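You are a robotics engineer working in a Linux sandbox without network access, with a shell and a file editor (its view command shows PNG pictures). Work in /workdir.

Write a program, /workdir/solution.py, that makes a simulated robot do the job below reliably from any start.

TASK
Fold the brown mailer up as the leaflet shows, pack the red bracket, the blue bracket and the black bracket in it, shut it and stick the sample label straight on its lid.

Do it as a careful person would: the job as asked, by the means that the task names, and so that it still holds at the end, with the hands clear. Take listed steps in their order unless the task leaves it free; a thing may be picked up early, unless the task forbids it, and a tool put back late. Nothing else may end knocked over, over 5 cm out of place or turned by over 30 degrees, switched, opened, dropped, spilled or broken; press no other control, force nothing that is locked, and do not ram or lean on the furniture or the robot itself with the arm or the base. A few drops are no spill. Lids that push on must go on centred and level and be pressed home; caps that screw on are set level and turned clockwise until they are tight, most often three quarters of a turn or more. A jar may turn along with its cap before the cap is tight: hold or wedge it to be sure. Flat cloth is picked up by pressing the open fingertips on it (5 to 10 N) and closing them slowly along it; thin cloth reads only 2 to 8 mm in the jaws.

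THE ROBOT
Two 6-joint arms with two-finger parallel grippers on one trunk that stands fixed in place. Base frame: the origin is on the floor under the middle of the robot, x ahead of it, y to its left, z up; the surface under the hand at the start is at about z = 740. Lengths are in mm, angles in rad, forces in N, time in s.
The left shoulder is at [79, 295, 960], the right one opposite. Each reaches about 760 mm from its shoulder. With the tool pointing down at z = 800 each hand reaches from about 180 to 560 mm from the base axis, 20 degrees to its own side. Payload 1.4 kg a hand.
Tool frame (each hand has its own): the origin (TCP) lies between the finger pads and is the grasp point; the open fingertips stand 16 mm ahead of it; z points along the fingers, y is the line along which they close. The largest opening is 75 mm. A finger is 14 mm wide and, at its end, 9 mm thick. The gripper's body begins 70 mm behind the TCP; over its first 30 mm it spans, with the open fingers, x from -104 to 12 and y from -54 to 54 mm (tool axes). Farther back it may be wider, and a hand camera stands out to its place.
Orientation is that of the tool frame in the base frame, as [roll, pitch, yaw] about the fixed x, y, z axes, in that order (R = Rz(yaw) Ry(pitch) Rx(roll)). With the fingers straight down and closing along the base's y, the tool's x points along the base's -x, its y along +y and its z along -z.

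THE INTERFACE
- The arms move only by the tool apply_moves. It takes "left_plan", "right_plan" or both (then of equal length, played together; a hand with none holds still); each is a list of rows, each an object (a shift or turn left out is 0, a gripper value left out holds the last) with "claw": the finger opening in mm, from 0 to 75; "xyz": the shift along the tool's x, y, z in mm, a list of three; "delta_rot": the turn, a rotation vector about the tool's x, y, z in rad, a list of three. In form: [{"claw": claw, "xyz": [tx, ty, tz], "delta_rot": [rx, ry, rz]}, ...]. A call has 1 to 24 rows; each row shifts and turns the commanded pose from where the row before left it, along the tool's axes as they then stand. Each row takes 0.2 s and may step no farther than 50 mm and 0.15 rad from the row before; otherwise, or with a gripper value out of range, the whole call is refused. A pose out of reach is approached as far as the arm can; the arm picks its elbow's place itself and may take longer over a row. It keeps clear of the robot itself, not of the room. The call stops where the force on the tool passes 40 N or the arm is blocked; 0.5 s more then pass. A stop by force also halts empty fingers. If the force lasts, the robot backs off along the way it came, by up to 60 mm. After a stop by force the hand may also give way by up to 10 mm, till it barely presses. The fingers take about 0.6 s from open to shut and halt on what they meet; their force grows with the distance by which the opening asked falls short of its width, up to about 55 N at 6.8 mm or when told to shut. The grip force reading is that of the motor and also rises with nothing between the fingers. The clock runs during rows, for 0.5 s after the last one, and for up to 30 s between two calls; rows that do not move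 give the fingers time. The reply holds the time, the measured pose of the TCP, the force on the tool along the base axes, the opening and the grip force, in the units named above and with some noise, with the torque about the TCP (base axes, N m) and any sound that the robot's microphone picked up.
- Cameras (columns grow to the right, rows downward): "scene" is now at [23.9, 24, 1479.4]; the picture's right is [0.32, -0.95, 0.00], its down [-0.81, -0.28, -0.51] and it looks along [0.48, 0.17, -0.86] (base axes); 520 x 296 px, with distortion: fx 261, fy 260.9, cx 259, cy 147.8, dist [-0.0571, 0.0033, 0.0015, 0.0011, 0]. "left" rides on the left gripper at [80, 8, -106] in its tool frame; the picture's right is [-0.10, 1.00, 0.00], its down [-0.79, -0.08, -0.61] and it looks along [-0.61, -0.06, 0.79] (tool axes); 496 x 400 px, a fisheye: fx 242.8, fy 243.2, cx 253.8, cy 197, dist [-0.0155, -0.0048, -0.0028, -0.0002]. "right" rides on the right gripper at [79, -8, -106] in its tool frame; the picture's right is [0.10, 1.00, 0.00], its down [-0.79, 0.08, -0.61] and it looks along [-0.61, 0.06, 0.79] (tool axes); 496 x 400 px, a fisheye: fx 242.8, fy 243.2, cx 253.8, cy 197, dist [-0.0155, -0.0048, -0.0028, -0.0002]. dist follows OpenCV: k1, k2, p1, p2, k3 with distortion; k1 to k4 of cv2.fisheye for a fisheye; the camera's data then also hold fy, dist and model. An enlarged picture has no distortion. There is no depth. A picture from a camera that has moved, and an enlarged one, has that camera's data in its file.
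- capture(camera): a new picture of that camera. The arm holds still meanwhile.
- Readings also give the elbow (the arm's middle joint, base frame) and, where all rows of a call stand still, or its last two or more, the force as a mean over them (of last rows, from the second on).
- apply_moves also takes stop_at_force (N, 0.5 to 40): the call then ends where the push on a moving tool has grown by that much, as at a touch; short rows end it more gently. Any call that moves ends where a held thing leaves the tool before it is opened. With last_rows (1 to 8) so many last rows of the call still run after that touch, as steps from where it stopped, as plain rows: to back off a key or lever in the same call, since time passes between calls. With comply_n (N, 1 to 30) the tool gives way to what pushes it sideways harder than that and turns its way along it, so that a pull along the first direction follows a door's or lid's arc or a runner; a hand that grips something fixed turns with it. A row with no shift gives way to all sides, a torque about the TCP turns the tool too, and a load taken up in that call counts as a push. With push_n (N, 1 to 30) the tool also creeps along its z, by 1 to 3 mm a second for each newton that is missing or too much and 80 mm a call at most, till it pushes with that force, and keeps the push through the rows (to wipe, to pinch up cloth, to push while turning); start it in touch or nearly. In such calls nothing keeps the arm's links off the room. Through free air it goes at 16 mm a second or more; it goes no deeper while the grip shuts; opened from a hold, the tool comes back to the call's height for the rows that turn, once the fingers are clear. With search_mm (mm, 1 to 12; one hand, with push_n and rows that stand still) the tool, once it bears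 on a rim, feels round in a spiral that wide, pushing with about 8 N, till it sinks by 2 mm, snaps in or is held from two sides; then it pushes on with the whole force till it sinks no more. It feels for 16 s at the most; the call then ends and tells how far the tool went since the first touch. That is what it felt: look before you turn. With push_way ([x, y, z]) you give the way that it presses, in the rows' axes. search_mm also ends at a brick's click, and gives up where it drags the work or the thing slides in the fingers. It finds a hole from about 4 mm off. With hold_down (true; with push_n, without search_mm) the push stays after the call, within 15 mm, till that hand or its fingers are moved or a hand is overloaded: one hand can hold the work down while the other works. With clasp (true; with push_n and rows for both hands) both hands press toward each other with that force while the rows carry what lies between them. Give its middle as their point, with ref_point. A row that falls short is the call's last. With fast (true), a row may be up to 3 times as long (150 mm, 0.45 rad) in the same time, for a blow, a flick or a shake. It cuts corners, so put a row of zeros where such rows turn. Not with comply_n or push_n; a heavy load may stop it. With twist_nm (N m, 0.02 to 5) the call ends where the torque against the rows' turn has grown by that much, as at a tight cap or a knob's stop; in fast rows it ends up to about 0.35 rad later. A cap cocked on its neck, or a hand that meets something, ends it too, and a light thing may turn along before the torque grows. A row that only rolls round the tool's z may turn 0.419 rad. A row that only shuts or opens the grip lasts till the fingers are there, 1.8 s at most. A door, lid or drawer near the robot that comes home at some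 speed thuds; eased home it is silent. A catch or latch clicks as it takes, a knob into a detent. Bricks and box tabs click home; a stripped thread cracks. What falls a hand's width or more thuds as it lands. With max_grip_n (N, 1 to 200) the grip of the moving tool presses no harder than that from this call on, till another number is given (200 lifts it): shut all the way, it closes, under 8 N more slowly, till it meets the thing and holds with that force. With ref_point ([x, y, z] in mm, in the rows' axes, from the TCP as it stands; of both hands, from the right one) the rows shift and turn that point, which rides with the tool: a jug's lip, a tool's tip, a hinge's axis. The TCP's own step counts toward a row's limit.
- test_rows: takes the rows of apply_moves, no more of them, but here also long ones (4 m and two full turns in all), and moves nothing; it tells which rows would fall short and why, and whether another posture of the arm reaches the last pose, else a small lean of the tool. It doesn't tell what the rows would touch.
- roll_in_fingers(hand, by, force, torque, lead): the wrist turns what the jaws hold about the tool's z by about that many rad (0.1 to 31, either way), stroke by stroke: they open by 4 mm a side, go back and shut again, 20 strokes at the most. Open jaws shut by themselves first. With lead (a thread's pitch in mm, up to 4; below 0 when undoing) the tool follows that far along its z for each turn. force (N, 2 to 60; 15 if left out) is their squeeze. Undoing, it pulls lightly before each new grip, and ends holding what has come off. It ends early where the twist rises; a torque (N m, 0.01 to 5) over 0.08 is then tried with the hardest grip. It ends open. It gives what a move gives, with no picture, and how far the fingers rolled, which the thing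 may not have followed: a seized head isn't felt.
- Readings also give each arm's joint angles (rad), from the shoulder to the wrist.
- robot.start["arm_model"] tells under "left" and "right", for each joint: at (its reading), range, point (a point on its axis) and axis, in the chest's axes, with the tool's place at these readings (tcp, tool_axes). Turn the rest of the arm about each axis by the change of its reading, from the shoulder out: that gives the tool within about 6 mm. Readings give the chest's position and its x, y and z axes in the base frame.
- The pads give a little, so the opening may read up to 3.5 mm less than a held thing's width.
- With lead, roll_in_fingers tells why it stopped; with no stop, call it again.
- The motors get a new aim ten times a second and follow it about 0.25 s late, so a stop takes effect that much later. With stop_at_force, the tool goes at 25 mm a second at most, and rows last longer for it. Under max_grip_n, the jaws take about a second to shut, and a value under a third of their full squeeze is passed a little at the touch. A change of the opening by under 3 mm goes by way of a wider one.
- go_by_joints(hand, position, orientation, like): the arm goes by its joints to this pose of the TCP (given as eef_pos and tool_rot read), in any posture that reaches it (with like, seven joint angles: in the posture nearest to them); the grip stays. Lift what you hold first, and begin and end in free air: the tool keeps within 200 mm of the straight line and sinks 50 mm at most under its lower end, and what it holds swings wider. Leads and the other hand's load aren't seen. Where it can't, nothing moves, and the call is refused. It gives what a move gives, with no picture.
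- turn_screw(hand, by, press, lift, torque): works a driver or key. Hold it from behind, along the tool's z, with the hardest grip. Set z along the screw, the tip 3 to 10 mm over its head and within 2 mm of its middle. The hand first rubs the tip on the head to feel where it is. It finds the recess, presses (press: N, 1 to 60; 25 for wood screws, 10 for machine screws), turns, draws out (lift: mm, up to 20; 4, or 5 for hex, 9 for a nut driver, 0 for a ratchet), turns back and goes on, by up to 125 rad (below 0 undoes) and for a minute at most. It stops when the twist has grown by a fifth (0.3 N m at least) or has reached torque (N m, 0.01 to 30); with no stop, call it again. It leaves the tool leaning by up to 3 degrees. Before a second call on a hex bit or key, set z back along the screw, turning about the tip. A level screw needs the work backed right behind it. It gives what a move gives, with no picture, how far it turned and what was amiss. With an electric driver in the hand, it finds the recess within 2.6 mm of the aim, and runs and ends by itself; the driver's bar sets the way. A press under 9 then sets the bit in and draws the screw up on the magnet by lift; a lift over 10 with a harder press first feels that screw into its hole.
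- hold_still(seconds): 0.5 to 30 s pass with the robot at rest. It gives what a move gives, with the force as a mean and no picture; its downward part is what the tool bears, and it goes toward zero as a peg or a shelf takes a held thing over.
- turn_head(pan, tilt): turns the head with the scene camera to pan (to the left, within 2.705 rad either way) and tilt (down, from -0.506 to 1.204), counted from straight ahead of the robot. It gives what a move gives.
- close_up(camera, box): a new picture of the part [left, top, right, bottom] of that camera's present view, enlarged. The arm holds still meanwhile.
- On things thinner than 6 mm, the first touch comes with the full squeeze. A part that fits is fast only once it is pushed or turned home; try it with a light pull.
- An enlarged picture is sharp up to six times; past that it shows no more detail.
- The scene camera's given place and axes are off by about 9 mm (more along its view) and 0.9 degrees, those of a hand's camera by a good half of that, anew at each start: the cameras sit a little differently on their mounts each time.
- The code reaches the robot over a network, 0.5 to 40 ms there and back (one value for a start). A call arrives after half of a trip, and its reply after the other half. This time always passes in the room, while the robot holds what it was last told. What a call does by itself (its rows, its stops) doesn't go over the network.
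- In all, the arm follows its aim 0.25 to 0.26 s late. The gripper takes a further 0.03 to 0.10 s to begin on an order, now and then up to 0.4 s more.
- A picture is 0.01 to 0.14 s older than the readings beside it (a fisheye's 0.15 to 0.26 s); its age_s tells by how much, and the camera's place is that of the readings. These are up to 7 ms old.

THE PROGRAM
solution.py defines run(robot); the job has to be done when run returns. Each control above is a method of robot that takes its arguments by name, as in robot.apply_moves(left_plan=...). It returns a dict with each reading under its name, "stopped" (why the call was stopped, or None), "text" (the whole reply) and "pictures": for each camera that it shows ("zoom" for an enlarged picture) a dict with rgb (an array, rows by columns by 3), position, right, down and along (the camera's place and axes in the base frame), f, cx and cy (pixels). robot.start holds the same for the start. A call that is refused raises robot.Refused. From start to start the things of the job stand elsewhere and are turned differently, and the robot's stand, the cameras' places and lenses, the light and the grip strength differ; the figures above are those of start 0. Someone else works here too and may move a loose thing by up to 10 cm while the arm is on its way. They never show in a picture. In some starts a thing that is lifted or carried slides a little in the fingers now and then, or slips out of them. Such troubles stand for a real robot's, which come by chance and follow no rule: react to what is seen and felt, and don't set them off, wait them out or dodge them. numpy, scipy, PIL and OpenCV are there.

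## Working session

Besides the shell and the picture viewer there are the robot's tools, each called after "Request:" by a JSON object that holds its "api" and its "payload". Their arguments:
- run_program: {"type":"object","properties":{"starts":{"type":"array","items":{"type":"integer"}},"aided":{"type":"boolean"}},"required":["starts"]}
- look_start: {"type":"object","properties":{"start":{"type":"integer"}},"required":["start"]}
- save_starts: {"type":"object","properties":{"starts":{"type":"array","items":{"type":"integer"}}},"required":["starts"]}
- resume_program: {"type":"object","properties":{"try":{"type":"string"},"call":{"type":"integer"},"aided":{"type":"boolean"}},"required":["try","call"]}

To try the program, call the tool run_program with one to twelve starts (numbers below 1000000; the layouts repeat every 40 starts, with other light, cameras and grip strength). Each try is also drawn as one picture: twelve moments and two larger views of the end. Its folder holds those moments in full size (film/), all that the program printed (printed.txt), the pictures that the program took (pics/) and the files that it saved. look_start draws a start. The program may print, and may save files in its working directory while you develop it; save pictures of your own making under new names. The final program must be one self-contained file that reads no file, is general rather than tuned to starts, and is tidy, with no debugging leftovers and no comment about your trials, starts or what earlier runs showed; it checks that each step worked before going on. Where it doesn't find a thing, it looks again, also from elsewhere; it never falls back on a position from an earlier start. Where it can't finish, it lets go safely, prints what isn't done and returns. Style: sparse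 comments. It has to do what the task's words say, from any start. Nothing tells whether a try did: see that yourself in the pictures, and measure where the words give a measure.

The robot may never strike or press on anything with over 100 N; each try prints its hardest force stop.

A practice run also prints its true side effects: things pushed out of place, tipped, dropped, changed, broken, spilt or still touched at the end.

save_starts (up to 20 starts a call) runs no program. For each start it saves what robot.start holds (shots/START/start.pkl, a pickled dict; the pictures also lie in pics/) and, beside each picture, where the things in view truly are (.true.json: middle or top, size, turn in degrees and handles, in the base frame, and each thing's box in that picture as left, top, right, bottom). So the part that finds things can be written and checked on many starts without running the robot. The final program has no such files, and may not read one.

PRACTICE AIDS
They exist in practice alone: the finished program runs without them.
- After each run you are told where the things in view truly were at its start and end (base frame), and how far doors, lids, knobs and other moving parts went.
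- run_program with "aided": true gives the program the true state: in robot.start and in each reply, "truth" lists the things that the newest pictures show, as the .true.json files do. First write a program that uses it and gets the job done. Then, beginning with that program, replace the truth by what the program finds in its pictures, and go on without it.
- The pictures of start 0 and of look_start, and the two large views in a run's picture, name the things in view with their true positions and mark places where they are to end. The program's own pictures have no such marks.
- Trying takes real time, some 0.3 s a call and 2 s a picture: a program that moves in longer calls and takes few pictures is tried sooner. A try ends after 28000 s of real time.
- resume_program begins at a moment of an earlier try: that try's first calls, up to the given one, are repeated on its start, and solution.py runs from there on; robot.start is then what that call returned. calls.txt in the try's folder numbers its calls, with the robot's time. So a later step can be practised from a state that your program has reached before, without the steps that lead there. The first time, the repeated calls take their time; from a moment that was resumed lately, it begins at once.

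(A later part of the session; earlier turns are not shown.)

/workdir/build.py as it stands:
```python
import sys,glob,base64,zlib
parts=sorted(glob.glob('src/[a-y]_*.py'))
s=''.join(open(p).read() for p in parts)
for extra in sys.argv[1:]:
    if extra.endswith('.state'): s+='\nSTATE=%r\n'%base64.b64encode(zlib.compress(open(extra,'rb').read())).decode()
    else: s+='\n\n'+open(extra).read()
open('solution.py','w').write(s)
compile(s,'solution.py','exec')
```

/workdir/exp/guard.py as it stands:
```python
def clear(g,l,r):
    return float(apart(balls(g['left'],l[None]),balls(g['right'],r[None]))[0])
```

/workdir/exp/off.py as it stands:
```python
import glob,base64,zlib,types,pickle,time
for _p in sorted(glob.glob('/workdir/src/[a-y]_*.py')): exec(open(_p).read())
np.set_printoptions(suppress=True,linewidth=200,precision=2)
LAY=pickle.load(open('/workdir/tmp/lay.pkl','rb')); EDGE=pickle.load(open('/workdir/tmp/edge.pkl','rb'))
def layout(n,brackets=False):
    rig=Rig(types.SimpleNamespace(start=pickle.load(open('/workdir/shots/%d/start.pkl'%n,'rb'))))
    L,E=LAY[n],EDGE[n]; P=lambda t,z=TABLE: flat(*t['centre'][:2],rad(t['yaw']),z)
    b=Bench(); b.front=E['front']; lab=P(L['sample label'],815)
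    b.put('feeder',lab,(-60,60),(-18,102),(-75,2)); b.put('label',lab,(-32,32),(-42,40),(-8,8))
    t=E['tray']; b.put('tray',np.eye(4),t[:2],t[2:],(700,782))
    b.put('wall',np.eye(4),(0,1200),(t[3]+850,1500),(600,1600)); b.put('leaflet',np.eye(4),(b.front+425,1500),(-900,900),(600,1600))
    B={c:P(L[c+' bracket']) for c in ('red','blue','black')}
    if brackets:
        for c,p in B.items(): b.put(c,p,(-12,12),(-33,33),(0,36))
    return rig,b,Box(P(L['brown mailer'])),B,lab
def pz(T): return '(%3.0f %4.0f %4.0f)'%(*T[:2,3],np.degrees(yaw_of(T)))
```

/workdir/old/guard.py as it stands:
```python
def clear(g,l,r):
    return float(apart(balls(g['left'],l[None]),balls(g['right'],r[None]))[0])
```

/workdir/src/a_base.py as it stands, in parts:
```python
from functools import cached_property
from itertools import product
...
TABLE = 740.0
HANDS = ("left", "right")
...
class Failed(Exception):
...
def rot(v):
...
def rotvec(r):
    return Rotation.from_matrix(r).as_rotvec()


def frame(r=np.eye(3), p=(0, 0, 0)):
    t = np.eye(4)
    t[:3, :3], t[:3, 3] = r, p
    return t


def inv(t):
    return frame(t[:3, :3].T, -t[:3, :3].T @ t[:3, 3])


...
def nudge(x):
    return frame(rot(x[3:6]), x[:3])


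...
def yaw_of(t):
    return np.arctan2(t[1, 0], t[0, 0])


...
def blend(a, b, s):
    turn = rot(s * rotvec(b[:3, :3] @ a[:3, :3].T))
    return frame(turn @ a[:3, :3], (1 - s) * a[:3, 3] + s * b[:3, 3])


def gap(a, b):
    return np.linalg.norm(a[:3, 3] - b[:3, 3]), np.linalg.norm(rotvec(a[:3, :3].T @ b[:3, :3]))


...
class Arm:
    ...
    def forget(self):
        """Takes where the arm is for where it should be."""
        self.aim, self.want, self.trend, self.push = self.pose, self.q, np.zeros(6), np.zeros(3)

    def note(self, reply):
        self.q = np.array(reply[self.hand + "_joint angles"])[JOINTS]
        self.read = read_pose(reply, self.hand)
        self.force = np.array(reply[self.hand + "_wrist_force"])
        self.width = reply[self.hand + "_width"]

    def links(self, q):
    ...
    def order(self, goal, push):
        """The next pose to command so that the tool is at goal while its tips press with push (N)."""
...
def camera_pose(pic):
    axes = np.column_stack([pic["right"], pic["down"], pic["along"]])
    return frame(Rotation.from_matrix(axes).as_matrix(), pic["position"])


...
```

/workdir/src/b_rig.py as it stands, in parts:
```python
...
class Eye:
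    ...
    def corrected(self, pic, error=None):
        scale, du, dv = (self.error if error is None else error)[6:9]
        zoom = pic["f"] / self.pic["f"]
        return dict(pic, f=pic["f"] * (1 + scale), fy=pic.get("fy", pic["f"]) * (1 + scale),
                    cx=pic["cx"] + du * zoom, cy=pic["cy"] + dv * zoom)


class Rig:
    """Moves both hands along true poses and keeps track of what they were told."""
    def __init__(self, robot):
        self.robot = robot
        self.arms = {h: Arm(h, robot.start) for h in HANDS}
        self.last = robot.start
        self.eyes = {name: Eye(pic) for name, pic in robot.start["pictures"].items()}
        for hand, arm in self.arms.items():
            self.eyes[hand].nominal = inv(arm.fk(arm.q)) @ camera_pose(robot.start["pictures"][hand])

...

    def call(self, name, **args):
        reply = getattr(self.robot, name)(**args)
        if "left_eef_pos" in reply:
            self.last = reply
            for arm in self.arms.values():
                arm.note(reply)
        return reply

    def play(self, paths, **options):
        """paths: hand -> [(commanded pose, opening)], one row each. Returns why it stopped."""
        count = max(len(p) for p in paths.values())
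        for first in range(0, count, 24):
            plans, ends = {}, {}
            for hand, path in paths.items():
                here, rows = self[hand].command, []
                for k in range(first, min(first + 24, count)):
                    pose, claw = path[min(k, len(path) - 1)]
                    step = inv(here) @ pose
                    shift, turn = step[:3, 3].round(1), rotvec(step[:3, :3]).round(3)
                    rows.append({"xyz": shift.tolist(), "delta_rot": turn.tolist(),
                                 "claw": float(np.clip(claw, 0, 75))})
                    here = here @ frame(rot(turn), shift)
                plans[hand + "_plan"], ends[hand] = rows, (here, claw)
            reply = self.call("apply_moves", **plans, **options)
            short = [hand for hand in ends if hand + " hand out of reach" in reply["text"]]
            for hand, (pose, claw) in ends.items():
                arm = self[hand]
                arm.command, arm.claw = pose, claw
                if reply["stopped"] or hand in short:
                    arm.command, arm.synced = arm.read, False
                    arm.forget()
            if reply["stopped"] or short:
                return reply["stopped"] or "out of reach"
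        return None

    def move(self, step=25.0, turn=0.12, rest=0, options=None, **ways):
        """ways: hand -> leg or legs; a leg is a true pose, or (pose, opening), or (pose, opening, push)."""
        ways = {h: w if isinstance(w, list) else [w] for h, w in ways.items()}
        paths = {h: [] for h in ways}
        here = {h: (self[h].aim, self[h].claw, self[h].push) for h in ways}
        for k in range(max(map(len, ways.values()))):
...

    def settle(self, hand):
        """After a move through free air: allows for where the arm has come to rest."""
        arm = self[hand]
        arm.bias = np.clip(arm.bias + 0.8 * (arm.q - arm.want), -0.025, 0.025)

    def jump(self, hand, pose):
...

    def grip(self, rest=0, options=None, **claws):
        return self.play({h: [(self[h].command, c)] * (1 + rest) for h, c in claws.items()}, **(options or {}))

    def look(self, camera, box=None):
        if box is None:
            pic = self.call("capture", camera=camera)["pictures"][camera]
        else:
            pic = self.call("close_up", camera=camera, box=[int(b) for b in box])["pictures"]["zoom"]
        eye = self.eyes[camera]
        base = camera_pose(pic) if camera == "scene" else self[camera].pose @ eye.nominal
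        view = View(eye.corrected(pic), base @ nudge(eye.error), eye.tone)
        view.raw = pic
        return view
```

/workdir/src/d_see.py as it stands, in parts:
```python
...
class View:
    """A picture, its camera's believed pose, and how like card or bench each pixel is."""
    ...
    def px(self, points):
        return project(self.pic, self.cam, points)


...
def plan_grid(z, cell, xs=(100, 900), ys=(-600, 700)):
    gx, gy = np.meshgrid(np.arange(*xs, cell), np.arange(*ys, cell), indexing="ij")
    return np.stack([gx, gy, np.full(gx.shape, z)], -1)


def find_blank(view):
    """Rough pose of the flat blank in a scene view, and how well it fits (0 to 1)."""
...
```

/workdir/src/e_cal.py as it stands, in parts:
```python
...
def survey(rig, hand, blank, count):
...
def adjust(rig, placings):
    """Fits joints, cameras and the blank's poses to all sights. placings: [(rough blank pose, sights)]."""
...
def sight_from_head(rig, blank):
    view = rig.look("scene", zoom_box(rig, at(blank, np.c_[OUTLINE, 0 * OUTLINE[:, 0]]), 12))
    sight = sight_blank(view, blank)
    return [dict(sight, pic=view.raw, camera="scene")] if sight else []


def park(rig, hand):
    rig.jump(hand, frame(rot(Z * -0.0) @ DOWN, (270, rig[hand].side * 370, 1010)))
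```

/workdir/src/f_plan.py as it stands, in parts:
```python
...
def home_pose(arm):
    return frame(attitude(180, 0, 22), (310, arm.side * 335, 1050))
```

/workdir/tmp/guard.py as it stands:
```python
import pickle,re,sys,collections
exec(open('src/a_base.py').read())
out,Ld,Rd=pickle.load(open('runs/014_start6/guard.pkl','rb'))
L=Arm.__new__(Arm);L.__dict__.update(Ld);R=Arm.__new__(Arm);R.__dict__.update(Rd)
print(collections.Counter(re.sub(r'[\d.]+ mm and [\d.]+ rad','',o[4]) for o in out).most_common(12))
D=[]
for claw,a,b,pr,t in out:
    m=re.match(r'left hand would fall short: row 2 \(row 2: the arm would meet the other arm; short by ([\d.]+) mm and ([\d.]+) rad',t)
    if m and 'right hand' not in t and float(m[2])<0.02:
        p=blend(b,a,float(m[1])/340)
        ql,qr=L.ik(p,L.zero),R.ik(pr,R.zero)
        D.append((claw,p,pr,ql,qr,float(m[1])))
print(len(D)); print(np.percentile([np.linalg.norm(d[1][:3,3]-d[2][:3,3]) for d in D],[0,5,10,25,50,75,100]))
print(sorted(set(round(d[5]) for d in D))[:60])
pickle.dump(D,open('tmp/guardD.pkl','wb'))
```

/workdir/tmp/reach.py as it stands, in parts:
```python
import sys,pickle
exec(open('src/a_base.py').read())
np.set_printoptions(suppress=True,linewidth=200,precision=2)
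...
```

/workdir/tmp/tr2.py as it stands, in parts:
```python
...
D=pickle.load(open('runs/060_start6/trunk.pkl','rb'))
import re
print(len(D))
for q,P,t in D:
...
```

```bash
cd /workdir && python3 - <<'E'
s=open('src/b_rig.py').read()
a=s.index('    def call(self'); b=s.index('    def settle(self')
s=s[:a]+'''    def call(self, name, **args):
        reply = getattr(self.robot, name)(**args)
        if "left_eef_pos" in reply:
            self.last = reply
            for arm in self.arms.values():
                arm.note(reply)
        self.clicks += sum(line.count("click") for line in reply["text"].splitlines() if line.startswith("heard"))
        return reply

    def wait(self, seconds):
        self.call("hold_still", seconds=seconds)

    def send(self, rows):
        """One call of rows, each a dict hand -> (commanded pose, opening)."""
        plans = {}
        for hand in rows[0]:
            arm = self[hand]
            plans[hand + "_plan"] = plan = []
            for pose, arm.claw in (row[hand] for row in rows):
                step = inv(arm.command) @ pose
                shift, turn = step[:3, 3].round(1), rotvec(step[:3, :3]).round(3)
                plan.append({"xyz": shift.tolist(), "delta_rot": turn.tolist(), "claw": float(np.clip(arm.claw, 0, 75))})
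                arm.command = arm.command @ frame(rot(turn), shift)
        reply = self.call("apply_moves", **plans)
        for hand, arm in self.arms.items():
            if hand + " hand out of reach" in reply["text"]:
                arm.synced = False
            if reply["stopped"]:
                arm.command = arm.read
        return reply

    def play(self, rows):
        """Plays rows, and takes them up again where card has merely slid out of the fingers."""
        holds = {hand: (arm.command, arm.claw) for hand, arm in self.arms.items()}
        slips = 0
        while rows:
            batch, here = [], {hand: self[hand].command for hand in rows[0]}
            for row in rows:
                count = int(max(max(np.divide(gap(here[h], row[h][0]), (49, 0.147))) for h in row)) + 1
                batch += [{h: (blend(here[h], row[h][0], (k + 1) / count), row[h][1]) for h in row} for k in range(count)]
                here = {h: row[h][0] for h in row}
            reply, rows = self.send(batch[:24]), batch[24:]
            why = reply["stopped"] or ("" if all(self[hand].synced for hand in here) else "a hand fell short")
            if "left the tool" in why and slips < 4:
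                done = int(re.search(r"in row (\\d+)", reply["text"])[1])
                rows, slips = [dict(holds, **row) for row in batch[done - 1:]], slips + 1
            elif why:
                for hand in self.arms if reply["stopped"] else here:
                    self[hand].forget()
                raise Failed(why)

    def move(self, step=25.0, turn=0.12, rest=0, **ways):
        """ways: hand -> leg or legs; a leg is a true pose, or (pose, opening), or (pose, opening, push)."""
        ways = {h: w if isinstance(w, list) else [w] for h, w in ways.items()}
        rows, here = [], {h: (self[h].aim, self[h].claw, self[h].push) for h in ways}
        for k in range(max(map(len, ways.values()))):
            goals = {}
            for hand, way in ways.items():
                leg = way[min(k, len(way) - 1)]
                leg = leg if isinstance(leg, tuple) else (leg,)
                goals[hand] = leg + (None, here[hand][1], np.zeros(3))[len(leg):]
            count = int(np.ceil(max(max(*np.divide(gap(here[h][0], goals[h][0]), (step, turn)), 1,
                                        np.linalg.norm(goals[h][2] - here[h][2]) / 4) for h in ways)))
            for s in np.arange(1, count + 1) / count:
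                rows.append({})
                for hand in ways:
                    (a, ca, fa), (b, cb, fb) = here[hand], goals[hand]
                    rows[-1][hand] = self[hand].order(blend(a, b, s), fa + s * (fb - fa)), ca + s * (cb - ca)
            here = goals
        self.play(rows + rows[-1:] * rest)

'''+s[b:]
a=s.index('    def grip(self'); b=s.index('    def look(self')
s=s[:a]+'''    def grip(self, hand, claw, rest=1):
        self.play([{hand: (self[hand].command, claw)}] * (1 + rest))

'''+s[b:]
s=s.replace("        self.last = robot.start\n","        self.last, self.clicks = robot.start, 0\n")
s=s.replace("        view.raw = pic\n","        view.raw, view.camera = pic, camera\n")
open('src/b_rig.py','w').write(s)
s=open('src/a_base.py').read()
s=s.replace("from functools","import re\nfrom functools").replace("""        self.width = reply[self.hand + "_width"]
""","""        self.width, self.squeeze = reply[self.hand + "_width"], reply[self.hand + "_grip_force"]
""")
open('src/a_base.py','w').write(s)
s=open('src/e_cal.py').read()
s=s[:s.index('\n\ndef park')]
open('src/e_cal.py','w').write(s)
E
cp exp/dev.py old/dev_v1.py
cat > exp/dev.py <<'E'
import pickle, base64, zlib, time
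np.set_printoptions(suppress=True,linewidth=200,precision=2)
_call=Rig.call
def _counted(self,name,**a):
    self.ncalls=getattr(self,'ncalls',0)+1
    r=_call(self,name,**a)
    odd=[l for l in r['text'].split('\n') if not l.startswith(('clock','left_','right_','chest','head pan','taken','stops so far')) and 'joints allow' not in l and 'times; it has' not in l]
    if odd or r['stopped']: print('  [%d]'%self.ncalls,' | '.join(odd).replace('; the commanded pose is now the measured one','').replace(', approached as far as the arm can','')[:200])
    if 'truth' in r: self.truth=r['truth']
    return r
Rig.call=_counted
def dump(obj,name,calls):
    class P(pickle.Pickler):
        def persistent_id(s,o):
            if o is ROBOT[0]: return 'robot'
            if isinstance(o,type) and o.__name__ in MINE: return o.__name__
    with open(name+'.state','wb') as f: P(f).dump(obj)
    print('STATE',name,calls)
def undump(data,robot):
    import io
    class U(pickle.Unpickler):
        def persistent_load(s,k): return robot if k=='robot' else globals()[k]
    ROBOT[0]=robot
    return U(io.BytesIO(data)).load()
ROBOT=[object()]; MINE=('Rig','Arm','Eye','Box','Bench','Job','View')
E
cat > exp/s1.py <<'E'
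def run(robot):
    ROBOT[0]=robot; t=time.time(); g=Rig(robot)
    g.call('turn_head',pan=0.1,tilt=1.035)
    for h in HANDS: g.jump(h,home_pose(g[h]))
    v=g.look('scene'); g.eyes['scene'].pic={k:x for k,x in v.raw.items() if k!='rgb'}; pics=[(v.raw,g.truth)]
    for b in ((40,20,300,168),(220,20,480,168),(40,110,300,258),(220,110,480,258)): pics.append((g.look('scene',b).raw,g.truth))
    blank,score=find_blank(v); sights=sight_from_head(g,blank)
    for h in HANDS:
        sights+=survey(g,h,blank,9); g.jump(h,home_pose(g[h]))
    (blank,),misfit=adjust(g,[(blank,sights)])
    print(score,len(sights),misfit,blank[:2,3],np.degrees(yaw_of(blank)),time.time()-t)
    g.last={k:x for k,x in g.last.items() if k!='pictures'}
    dump((g,blank,sights,pics),'cal',g.ncalls)
E
python3 build.py exp/dev.py exp/s1.py
```

```text
(no output)
```

Request:
{"api": "run_program", "payload": {"starts": [0,1,3,11,19,39], "aided": true}}

```text
start 0: the program ran to its end; ended at 54 s after 65 calls; force stops 0; side effects: none; picture: runs/114_start0/film.png
truly, at the start (base frame, mm): brown mailer middle [455.0, 314.0, 741.0], turned -106.0 degrees; red bracket middle [673.0, -123.0, 758.0], turned -148.0 degrees; brown mailer inside top [459.0, 313.0, 743.0], turned -106.0 degrees; blue bracket middle [384.0, 12.0, 758.0], turned -72.0 degrees; black bracket middle [460.0, -182.0, 758.0], turned 123.0 degrees; sample label middle [463.0, -66.0, 815.0], turned -83.0 degrees; brown mailer right front ear middle [342.0, 228.0, 741.0], turned to -0.0 degrees (shut 90.0, open 0.0); brown mailer right outer wall middle [421.0, 197.0, 741.0], turned to -0.0 degrees (shut 90.0, open 0.0); brown mailer right wall top middle [411.0, 166.0, 741.0], turned to 0.0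 degrees (shut 90.0, open 0.0); brown mailer right inner wall middle [402.0, 135.0, 741.0], turned to 0.0 degrees (shut 90.0, open 0.0); brown mailer front wall middle [373.0, 338.0, 741.0], turned to 0.0 degrees (shut 90.0, open 0.0); brown mailer right back ear middle [503.0, 180.0, 741.0], turned to 0.0 degrees (shut 90.0, open 0.0); pallet bracket middle [420.0, -381.0, 762.0], turned -87.0 degrees; pallet bracket middle [420.0, -327.0, 762.0], turned -90.0 degrees; brown mailer back wall middle [537.0, 290.0, 741.0], turned to -0.0 degrees (shut 90.0, open 0.0); brown mailer left front ear middle [407.0, 448.0, 741.0], turned to -0.0 degrees (shut 90.0, open 0.0)
truly, at the end (base frame, mm): brown mailer middle [455.0, 314.0, 741.0], turned -106.0 degrees; red bracket middle [673.0, -123.0, 758.0], turned -148.0 degrees; brown mailer inside top [459.0, 313.0, 743.0], turned -106.0 degrees; blue bracket middle [384.0, 12.0, 758.0], turned -72.0 degrees; black bracket middle [460.0, -182.0, 758.0], turned 123.0 degrees; sample label middle [463.0, -66.0, 815.0], turned -83.0 degrees; brown mailer front wall middle [373.0, 338.0, 741.0], turned to 0.0 degrees (shut 90.0, open 0.0); pallet bracket middle [420.0, -327.0, 762.0], turned -90.0 degrees; pallet bracket middle [420.0, -381.0, 762.0], turned -87.0 degrees; pallet bracket middle [420.0, -273.0, 762.0], turned -93.0 degrees; brown mailer right front ear middle [342.0, 228.0, 741.0], turned to -0.0 degrees (shut 90.0, open 0.0); brown mailer left front ear middle [407.0, 448.0, 741.0], turned to -0.0 degrees (shut 90.0, open 0.0); shallow bracket tray middle [470.0, -327.0, 747.0], turned -90.0 degrees; brown mailer right outer wall middle [421.0, 197.0, 741.0], turned to -0.0 degrees (shut 90.0, open 0.0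); pallet bracket middle [520.0, -327.0, 762.0], turned -92.0 degrees; brown mailer right wall top middle [411.0, 166.0, 741.0], turned to 0.0 degrees (shut 90.0, open 0.0)
truly, parts that move: brown mailer right front ear turns from 90 (shut) to 0 (open) degrees: -0 at the start, -0 to -0 on the way, -0 at the end; brown mailer right outer wall turns from 90 (shut) to 0 (open) degrees: -0 at the start, -0 to -0 on the way, -0 at the end; brown mailer right wall top turns from 90 (shut) to 0 (open) degrees: 0 at the start, 0 to 0 on the way, 0 at the end; brown mailer right inner wall turns from 90 (shut) to 0 (open) degrees: 0 at the start, 0 to 0 on the way, 0 at the end; brown mailer front wall turns from 90 (shut) to 0 (open) degrees: 0 at the start, 0 to 0 on the way, 0 at the end; brown mailer right back ear turns from 90 (shut) to 0 (open) degrees: 0 at the start, 0 to 0 on the way, 0 at the end; brown mailer back wall turns from 90 (shut) to 0 (open) degrees: -0 at the start, -0 to -0 on the way, -0 at the end; brown mailer left front ear turns from 90 (shut) to 0 (open) degrees: -0 at the start, -0 to -0 on the way, -0 at the end
0.92741936 19 0.31994537349993324 [450.47 316.9 ] -105.90645469084559 83.75516414642334
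STATE cal 65

start 1: the program ran to its end; ended at 52 s after 63 calls; force stops 0; side effects: none; picture: runs/114_start1/film.png
truly, at the start (base frame, mm): brown mailer middle [345.0, 305.0, 741.0], turned -87.0 degrees; red bracket middle [275.0, -84.0, 758.0], turned -68.0 degrees; brown mailer inside top [349.0, 305.0, 743.0], turned -87.0 degrees; blue bracket middle [436.0, -114.0, 758.0], turned 73.0 degrees; black bracket middle [452.0, 89.0, 758.0], turned -61.0 degrees; sample label middle [534.0, 54.0, 815.0], turned -100.0 degrees; brown mailer right outer wall middle [351.0, 183.0, 741.0], turned to -0.0 degrees (shut 90.0, open 0.0); brown mailer right front ear middle [266.0, 187.0, 741.0], turned to -0.0 degrees (shut 90.0, open 0.0); brown mailer front wall middle [260.0, 302.0, 741.0], turned to 0.0 degrees (shut 90.0, open 0.0); brown mailer right wall top middle [352.0, 151.0, 741.0], turned to 0.0 degrees (shut 90.0, open 0.0); brown mailer right inner wall middle [353.0, 119.0, 741.0], turned to 0.0 degrees (shut 90.0, open 0.0); brown mailer right back ear middle [434.0, 194.0, 741.0], turned to 0.0 degrees (shut 90.0, open 0.0); brown mailer back wall middle [431.0, 309.0, 741.0], turned to -0.0 degrees (shut 90.0, open 0.0); brown mailer left front ear middle [256.0, 416.0, 741.0], turned to -0.0 degrees (shut 90.0, open 0.0); brown mailer left outer wall middle [340.0, 428.0, 741.0], turned to -0.0 degrees (shut 90.0, open 0.0); brown mailer right lid wing middle [520.0, 210.0, 741.0], turned to 0.0 degrees (shut 90.0, open 0.0)
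truly, at the end (base frame, mm): brown mailer middle [345.0, 305.0, 741.0], turned -87.0 degrees; red bracket middle [275.0, -84.0, 758.0], turned -68.0 degrees; brown mailer inside top [349.0, 305.0, 743.0], turned -87.0 degrees; blue bracket middle [436.0, -114.0, 758.0], turned 73.0 degrees; black bracket middle [452.0, 89.0, 758.0], turned -61.0 degrees; sample label middle [534.0, 54.0, 815.0], turned -100.0 degrees; pallet bracket middle [320.0, -331.0, 762.0], turned -87.0 degrees; pallet bracket middle [320.0, -277.0, 762.0], turned -90.0 degrees; brown mailer front wall middle [260.0, 302.0, 741.0], turned to 0.0 degrees (shut 90.0, open 0.0); pallet bracket middle [420.0, -331.0, 762.0], turned -89.0 degrees; pallet bracket middle [320.0, -223.0, 762.0], turned -93.0 degrees; brown mailer left front ear middle [256.0, 416.0, 741.0], turned to -0.0 degrees (shut 90.0, open 0.0); brown mailer left outer wall middle [340.0, 428.0, 741.0], turned to -0.0 degrees (shut 90.0, open 0.0); shallow bracket tray middle [370.0, -277.0, 747.0], turned -90.0 degrees; pallet bracket middle [420.0, -277.0, 762.0], turned -92.0 degrees; brown mailer back wall middle [431.0, 309.0, 741.0], turned to -0.0 degrees (shut 90.0, open 0.0)
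truly, parts that move: brown mailer right outer wall turns from 90 (shut) to 0 (open) degrees: -0 at the start, -0 to -0 on the way, -0 at the end; brown mailer right front ear turns from 90 (shut) to 0 (open) degrees: -0 at the start, -0 to -0 on the way, -0 at the end; brown mailer front wall turns from 90 (shut) to 0 (open) degrees: 0 at the start, 0 to 0 on the way, 0 at the end; brown mailer right wall top turns from 90 (shut) to 0 (open) degrees: 0 at the start, 0 to 0 on the way, 0 at the end; brown mailer right inner wall turns from 90 (shut) to 0 (open) degrees: 0 at the start, 0 to 0 on the way, 0 at the end; brown mailer right back ear turns from 90 (shut) to 0 (open) degrees: 0 at the start, 0 to 0 on the way, 0 at the end; brown mailer back wall turns from 90 (shut) to 0 (open) degrees: -0 at the start, -0 to -0 on the way, -0 at the end; brown mailer left front ear turns from 90 (shut) to 0 (open) degrees: -0 at the start, -0 to -0 on the way, -0 at the end
0.8997692 18 0.25027041008922113 [349.73 307.18] -86.95864157691705 82.73851561546326
STATE cal 63

start 3: the program ran to its end; ended at 48 s after 61 calls; force stops 0; side effects: none; picture: runs/114_start3/film.png
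truly, at the start (base frame, mm): brown mailer middle [495.0, 240.0, 741.0], turned 34.0 degrees; red bracket middle [337.0, 16.0, 758.0], turned -76.0 degrees; brown mailer inside top [493.0, 243.0, 743.0], turned 34.0 degrees; blue bracket middle [368.0, -122.0, 758.0], turned -20.0 degrees; black bracket middle [567.0, -151.0, 758.0], turned 92.0 degrees; sample label middle [525.0, -8.0, 815.0], turned -73.0 degrees; brown mailer left back ear middle [353.0, 247.0, 741.0], turned to 0.0 degrees (shut 90.0, open 0.0); brown mailer left wall top middle [366.0, 154.0, 741.0], turned to 0.0 degrees (shut 90.0, open 0.0); brown mailer left outer wall middle [393.0, 172.0, 741.0], turned to -0.0 degrees (shut 90.0, open 0.0); brown mailer left inner wall middle [340.0, 137.0, 741.0], turned to 0.0 degrees (shut 90.0, open 0.0); brown mailer left lid wing middle [315.0, 325.0, 741.0], turned to 0.0 degrees (shut 90.0, open 0.0); brown mailer left front ear middle [446.0, 106.0, 741.0], turned to -0.0 degrees (shut 90.0, open 0.0); brown mailer back wall middle [448.0, 311.0, 741.0], turned to -0.0 degrees (shut 90.0, open 0.0); pallet bracket middle [370.0, -273.0, 762.0], turned -93.0 degrees; brown mailer lid middle [401.0, 381.0, 741.0], turned to -0.0 degrees (shut 90.0, open 0.0); brown mailer front wall middle [542.0, 169.0, 741.0], turned to 0.0 degrees (shut 90.0, open 0.0)
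truly, at the end (base frame, mm): brown mailer middle [495.0, 240.0, 741.0], turned 34.0 degrees; red bracket middle [337.0, 16.0, 758.0], turned -76.0 degrees; brown mailer inside top [493.0, 243.0, 743.0], turned 34.0 degrees; blue bracket middle [368.0, -122.0, 758.0], turned -20.0 degrees; black bracket middle [567.0, -151.0, 758.0], turned 92.0 degrees; sample label middle [525.0, -8.0, 815.0], turned -73.0 degrees; pallet bracket middle [370.0, -327.0, 762.0], turned -90.0 degrees; pallet bracket middle [370.0, -381.0, 762.0], turned -87.0 degrees; pallet bracket middle [370.0, -273.0, 762.0], turned -93.0 degrees; brown mailer left lid wing middle [315.0, 325.0, 741.0], turned to 0.0 degrees (shut 90.0, open 0.0); shallow bracket tray middle [420.0, -327.0, 747.0], turned -90.0 degrees; brown mailer lid middle [401.0, 381.0, 741.0], turned to -0.0 degrees (shut 90.0, open 0.0); brown mailer left back ear middle [353.0, 247.0, 741.0], turned to 0.0 degrees (shut 90.0, open 0.0); pallet bracket middle [470.0, -327.0, 762.0], turned -92.0 degrees; brown mailer tuck flap middle [357.0, 448.0, 741.0], turned to -0.0 degrees (shut 90.0, open 0.0); pallet bracket middle [470.0, -381.0, 762.0], turned -89.0 degrees
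truly, parts that move: brown mailer left back ear turns from 90 (shut) to 0 (open) degrees: 0 at the start, 0 to 0 on the way, 0 at the end; brown mailer left wall top turns from 90 (shut) to 0 (open) degrees: 0 at the start, 0 to 0 on the way, 0 at the end; brown mailer left outer wall turns from 90 (shut) to 0 (open) degrees: -0 at the start, -0 to -0 on the way, -0 at the end; brown mailer left inner wall turns from 90 (shut) to 0 (open) degrees: 0 at the start, 0 to 0 on the way, 0 at the end; brown mailer left lid wing turns from 90 (shut) to 0 (open) degrees: 0 at the start, 0 to 0 on the way, 0 at the end; brown mailer left front ear turns from 90 (shut) to 0 (open) degrees: -0 at the start, -0 to -0 on the way, -0 at the end; brown mailer back wall turns from 90 (shut) to 0 (open) degrees: -0 at the start, -0 to -0 on the way, -0 at the end; brown mailer lid turns from 90 (shut) to 0 (open) degrees: -0 at the start, -0 to -0 on the way, -0 at the end
0.96476054 17 0.2753730277904475 [499.76 236.89] 33.09297088984319 72.55059385299683
STATE cal 61

start 11: the program ran to its end; ended at 49 s after 59 calls; force stops 0; side effects: none; picture: runs/114_start11/film.png
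truly, at the start (base frame, mm): brown mailer middle [323.0, 171.0, 741.0], turned -112.0 degrees; red bracket middle [396.0, -100.0, 758.0], turned -151.0 degrees; brown mailer inside top [327.0, 169.0, 743.0], turned -112.0 degrees; blue bracket middle [406.0, -191.0, 758.0], turned 70.0 degrees; black bracket middle [306.0, -162.0, 758.0], turned 86.0 degrees; sample label middle [509.0, -153.0, 815.0], turned -70.0 degrees; brown mailer right outer wall middle [277.0, 58.0, 741.0], turned to -0.0 degrees (shut 90.0, open 0.0); brown mailer right front ear middle [202.0, 97.0, 741.0], turned to -0.0 degrees (shut 90.0, open 0.0); brown mailer right wall top middle [264.0, 28.0, 741.0], turned to 0.0 degrees (shut 90.0, open 0.0); brown mailer right inner wall middle [252.0, -2.0, 741.0], turned to 0.0 degrees (shut 90.0, open 0.0); brown mailer front wall middle [245.0, 203.0, 741.0], turned to 0.0 degrees (shut 90.0, open 0.0); brown mailer right back ear middle [357.0, 33.0, 741.0], turned to 0.0 degrees (shut 90.0, open 0.0); brown mailer back wall middle [403.0, 138.0, 741.0], turned to -0.0 degrees (shut 90.0, open 0.0); pallet bracket middle [320.0, -373.0, 762.0], turned -93.0 degrees; brown mailer right lid wing middle [441.0, 10.0, 741.0], turned to 0.0 degrees (shut 90.0, open 0.0); brown mailer left front ear middle [290.0, 309.0, 741.0], turned to -0.0 degrees (shut 90.0, open 0.0)
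truly, at the end (base frame, mm): brown mailer middle [323.0, 171.0, 741.0], turned -112.0 degrees; red bracket middle [396.0, -100.0, 758.0], turned -151.0 degrees; brown mailer inside top [327.0, 169.0, 743.0], turned -112.0 degrees; blue bracket middle [406.0, -191.0, 758.0], turned 70.0 degrees; black bracket middle [306.0, -162.0, 758.0], turned 86.0 degrees; sample label middle [509.0, -153.0, 815.0], turned -70.0 degrees; pallet bracket middle [320.0, -373.0, 762.0], turned -93.0 degrees; pallet bracket middle [320.0, -427.0, 762.0], turned -90.0 degrees; brown mailer left front ear middle [290.0, 309.0, 741.0], turned to -0.0 degrees (shut 90.0, open 0.0); pallet bracket middle [420.0, -373.0, 762.0], turned -88.0 degrees; brown mailer left wall top middle [383.0, 314.0, 741.0], turned to 0.0 degrees (shut 90.0, open 0.0); brown mailer left outer wall middle [370.0, 284.0, 741.0], turned to -0.0 degrees (shut 90.0, open 0.0); brown mailer left inner wall middle [395.0, 343.0, 741.0], turned to 0.0 degrees (shut 90.0, open 0.0); shallow bracket tray middle [370.0, -427.0, 747.0], turned -90.0 degrees; pallet bracket middle [420.0, -427.0, 762.0], turned -92.0 degrees; pallet bracket middle [320.0, -481.0, 762.0], turned -87.0 degrees
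truly, parts that move: brown mailer right outer wall turns from 90 (shut) to 0 (open) degrees: -0 at the start, -0 to -0 on the way, -0 at the end; brown mailer right front ear turns from 90 (shut) to 0 (open) degrees: -0 at the start, -0 to -0 on the way, -0 at the end; brown mailer right wall top turns from 90 (shut) to 0 (open) degrees: 0 at the start, 0 to 0 on the way, 0 at the end; brown mailer right inner wall turns from 90 (shut) to 0 (open) degrees: 0 at the start, 0 to 0 on the way, 0 at the end; brown mailer front wall turns from 90 (shut) to 0 (open) degrees: 0 at the start, 0 to 0 on the way, 0 at the end; brown mailer right back ear turns from 90 (shut) to 0 (open) degrees: 0 at the start, 0 to 0 on the way, 0 at the end; brown mailer back wall turns from 90 (shut) to 0 (open) degrees: -0 at the start, -0 to -0 on the way, -0 at the end; brown mailer right lid wing turns from 90 (shut) to 0 (open) degrees: 0 at the start, 0 to 0 on the way, 0 at the end
0.92422765 16 0.31027774495049365 [319.52 171.39] -112.56413244531099 72.4477150440216
STATE cal 59

start 19: the program ran to its end; ended at 53 s after 63 calls; force stops 0; side effects: none; picture: runs/114_start19/film.png
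truly, at the start (base frame, mm): brown mailer middle [438.0, 272.0, 741.0], turned 53.0 degrees; red bracket middle [323.0, 24.0, 758.0], turned -176.0 degrees; brown mailer inside top [435.0, 274.0, 743.0], turned 53.0 degrees; blue bracket middle [432.0, 50.0, 758.0], turned -67.0 degrees; black bracket middle [338.0, -126.0, 758.0], turned 156.0 degrees; sample label middle [495.0, -103.0, 815.0], turned -57.0 degrees; brown mailer left back ear middle [302.0, 231.0, 741.0], turned to 0.0 degrees (shut 90.0, open 0.0); brown mailer left outer wall middle [364.0, 174.0, 741.0], turned to -0.0 degrees (shut 90.0, open 0.0); brown mailer left wall top middle [344.0, 148.0, 741.0], turned to 0.0 degrees (shut 90.0, open 0.0); pallet bracket middle [370.0, -331.0, 762.0], turned -87.0 degrees; brown mailer left inner wall middle [325.0, 123.0, 741.0], turned to 0.0 degrees (shut 90.0, open 0.0); brown mailer back wall middle [370.0, 324.0, 741.0], turned to -0.0 degrees (shut 90.0, open 0.0); brown mailer left lid wing middle [240.0, 293.0, 741.0], turned to 0.0 degrees (shut 90.0, open 0.0); pallet bracket middle [370.0, -277.0, 762.0], turned -90.0 degrees; brown mailer left front ear middle [436.0, 129.0, 741.0], turned to -0.0 degrees (shut 90.0, open 0.0); brown mailer lid middle [303.0, 374.0, 741.0], turned to -0.0 degrees (shut 90.0, open 0.0)
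truly, at the end (base frame, mm): brown mailer middle [438.0, 272.0, 741.0], turned 53.0 degrees; red bracket middle [323.0, 24.0, 758.0], turned -176.0 degrees; brown mailer inside top [435.0, 274.0, 743.0], turned 53.0 degrees; blue bracket middle [432.0, 50.0, 758.0], turned -67.0 degrees; black bracket middle [338.0, -126.0, 758.0], turned 156.0 degrees; sample label middle [495.0, -103.0, 815.0], turned -57.0 degrees; pallet bracket middle [370.0, -331.0, 762.0], turned -87.0 degrees; pallet bracket middle [370.0, -277.0, 762.0], turned -90.0 degrees; brown mailer lid middle [303.0, 374.0, 741.0], turned to -0.0 degrees (shut 90.0, open 0.0); brown mailer back wall middle [370.0, 324.0, 741.0], turned to -0.0 degrees (shut 90.0, open 0.0); brown mailer left lid wing middle [240.0, 293.0, 741.0], turned to 0.0 degrees (shut 90.0, open 0.0); brown mailer left back ear middle [302.0, 231.0, 741.0], turned to 0.0 degrees (shut 90.0, open 0.0); pallet bracket middle [370.0, -223.0, 762.0], turned -93.0 degrees; brown mailer tuck flap middle [239.0, 423.0, 741.0], turned to -0.0 degrees (shut 90.0, open 0.0); shallow bracket tray middle [420.0, -277.0, 747.0], turned -90.0 degrees; brown mailer right lid wing middle [365.0, 457.0, 741.0], turned to 0.0 degrees (shut 90.0, open 0.0)
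truly, parts that move: brown mailer left back ear turns from 90 (shut) to 0 (open) degrees: 0 at the start, 0 to 0 on the way, 0 at the end; brown mailer left outer wall turns from 90 (shut) to 0 (open) degrees: -0 at the start, -0 to -0 on the way, -0 at the end; brown mailer left wall top turns from 90 (shut) to 0 (open) degrees: 0 at the start, 0 to 0 on the way, 0 at the end; brown mailer left inner wall turns from 90 (shut) to 0 (open) degrees: 0 at the start, 0 to 0 on the way, 0 at the end; brown mailer back wall turns from 90 (shut) to 0 (open) degrees: -0 at the start, -0 to -0 on the way, -0 at the end; brown mailer left lid wing turns from 90 (shut) to 0 (open) degrees: 0 at the start, 0 to 0 on the way, 0 at the end; brown mailer left front ear turns from 90 (shut) to 0 (open) degrees: -0 at the start, -0 to -0 on the way, -0 at the end; brown mailer lid turns from 90 (shut) to 0 (open) degrees: -0 at the start, -0 to -0 on the way, -0 at the end
0.8983797 18 0.22553023524282392 [428.68 275.57] 53.3485792222533 83.15225601196289
STATE cal 63

start 39: the program ran to its end; ended at 53 s after 63 calls; force stops 0; side effects: none; picture: runs/114_start39/film.png
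truly, at the start (base frame, mm): brown mailer middle [395.0, 105.0, 741.0], turned -8.0 degrees; red bracket middle [350.0, -98.0, 758.0], turned -72.0 degrees; brown mailer inside top [395.0, 109.0, 743.0], turned -8.0 degrees; blue bracket middle [530.0, -329.0, 758.0], turned -54.0 degrees; black bracket middle [242.0, -257.0, 758.0], turned 156.0 degrees; sample label middle [441.0, -147.0, 815.0], turned -70.0 degrees; brown mailer left front ear middle [270.0, 37.0, 741.0], turned to -0.0 degrees (shut 90.0, open 0.0); brown mailer left outer wall middle [274.0, 121.0, 741.0], turned to -0.0 degrees (shut 90.0, open 0.0); brown mailer left wall top middle [241.0, 126.0, 741.0], turned to -0.0 degrees (shut 90.0, open 0.0); brown mailer left inner wall middle [210.0, 130.0, 741.0], turned to -0.0 degrees (shut 90.0, open 0.0); brown mailer front wall middle [383.0, 20.0, 741.0], turned to 0.0 degrees (shut 90.0, open 0.0); brown mailer left back ear middle [293.0, 204.0, 741.0], turned to 0.0 degrees (shut 90.0, open 0.0); brown mailer back wall middle [407.0, 189.0, 741.0], turned to -0.0 degrees (shut 90.0, open 0.0); label feeder middle [482.0, -133.0, 777.0], turned -70.0 degrees; pallet bracket middle [320.0, -423.0, 762.0], turned -93.0 degrees; brown mailer right front ear middle [497.0, 5.0, 741.0], turned to -0.0 degrees (shut 90.0, open 0.0)
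truly, at the end (base frame, mm): brown mailer middle [395.0, 105.0, 741.0], turned -8.0 degrees; red bracket middle [350.0, -98.0, 758.0], turned -72.0 degrees; brown mailer inside top [395.0, 109.0, 743.0], turned -8.0 degrees; blue bracket middle [530.0, -329.0, 758.0], turned -54.0 degrees; black bracket middle [242.0, -257.0, 758.0], turned 156.0 degrees; sample label middle [441.0, -147.0, 815.0], turned -70.0 degrees; brown mailer left lid wing middle [316.0, 288.0, 741.0], turned to 0.0 degrees (shut 90.0, open 0.0); pallet bracket middle [320.0, -423.0, 762.0], turned -93.0 degrees; pallet bracket middle [420.0, -423.0, 762.0], turned -88.0 degrees; brown mailer tuck flap middle [429.0, 352.0, 741.0], turned to -0.0 degrees (shut 90.0, open 0.0); pallet bracket middle [320.0, -477.0, 762.0], turned -90.0 degrees; brown mailer lid middle [418.0, 272.0, 741.0], turned to -0.0 degrees (shut 90.0, open 0.0); brown mailer left back ear middle [293.0, 204.0, 741.0], turned to 0.0 degrees (shut 90.0, open 0.0); shallow bracket tray middle [370.0, -477.0, 747.0], turned -90.0 degrees; pallet bracket middle [420.0, -477.0, 762.0], turned -92.0 degrees; brown mailer back wall middle [407.0, 189.0, 741.0], turned to -0.0 degrees (shut 90.0, open 0.0)
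truly, parts that move: brown mailer left front ear turns from 90 (shut) to 0 (open) degrees: -0 at the start, -0 to -0 on the way, -0 at the end; brown mailer left outer wall turns from 90 (shut) to 0 (open) degrees: -0 at the start, -0 to -0 on the way, -0 at the end; brown mailer left wall top turns from 90 (shut) to 0 (open) degrees: -0 at the start, -0 to -0 on the way, -0 at the end; brown mailer left inner wall turns from 90 (shut) to 0 (open) degrees: -0 at the start, -0 to -0 on the way, -0 at the end; brown mailer front wall turns from 90 (shut) to 0 (open) degrees: 0 at the start, 0 to 0 on the way, 0 at the end; brown mailer left back ear turns from 90 (shut) to 0 (open) degrees: 0 at the start, 0 to 0 on the way, 0 at the end; brown mailer back wall turns from 90 (shut) to 0 (open) degrees: -0 at the start, -0 to -0 on the way, -0 at the end; brown mailer right front ear turns from 90 (shut) to 0 (open) degrees: -0 at the start, -0 to -0 on the way, -0 at the end
0.9401113 18 0.2448128874174414 [392.86 109.6 ] -7.482227280396848 84.64158463478088
STATE cal 63
```

```bash
cd /workdir && mkdir -p keep && for n in 0 1 3 11 19 39; do cp runs/114_start$n/cal.state keep/cal$n.state; done; cat >> exp/off.py <<'E'
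exec(open('/workdir/exp/dev.py').read())
def load(p): return undump(open(p,'rb').read(),None)
def sheet(ims,cols,scale=1,name='tmp/m.png'):
    h=max(i.shape[0] for i in ims); w=max(i.shape[1] for i in ims); o=np.zeros((h*-(-len(ims)//cols),w*cols,3),np.uint8)
    for k,i in enumerate(ims): o[k//cols*h:k//cols*h+i.shape[0],k%cols*w:k%cols*w+i.shape[1]]=i
    cv2.imwrite('/workdir/'+name,cv2.resize(o[...,::-1],None,fx=scale,fy=scale,interpolation=cv2.INTER_AREA))
def asview(g,pic,cam='scene'):
    e=g.eyes[cam]; v=View(e.corrected(pic),camera_pose(pic)@nudge(e.error),e.tone); v.raw=pic; v.camera=cam; return v
E
cat > tmp/v1.py <<'E'
exec(open('/workdir/exp/off.py').read())
ims=[]
for n in (0,1,3,11,19,39):
    g,blank,sights,pics=load('keep/cal%d.state'%n); v=asview(g,pics[0][0]); print([p['rgb'].shape for p,t in pics])
    grid=plan_grid(TABLE,2.5,(100,1000),(-650,800))[::-1,::-1]; uv=v.px(grid).astype(np.float32); im=cv2.remap(v.pic['rgb'],uv[...,0],uv[...,1],cv2.INTER_LINEAR)
    for x in range(100,1000,100):
        for y in range(-600,800,100): cv2.circle(im,(int((797.5-y)/2.5),int((997.5-x)/2.5)),1+(y==0 or x==500),(255,0,0),-1)
    ims.append(im)
for n in (0,11,39): ims.append(load('keep/cal%d.state'%n)[3][0][0]['rgb'])
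sheet(ims,3,1.1)
E
python3 tmp/v1.py | tail -1
```

```text
[(296, 520, 3), (295, 520, 3), (295, 520, 3), (295, 520, 3), (295, 520, 3)]
```

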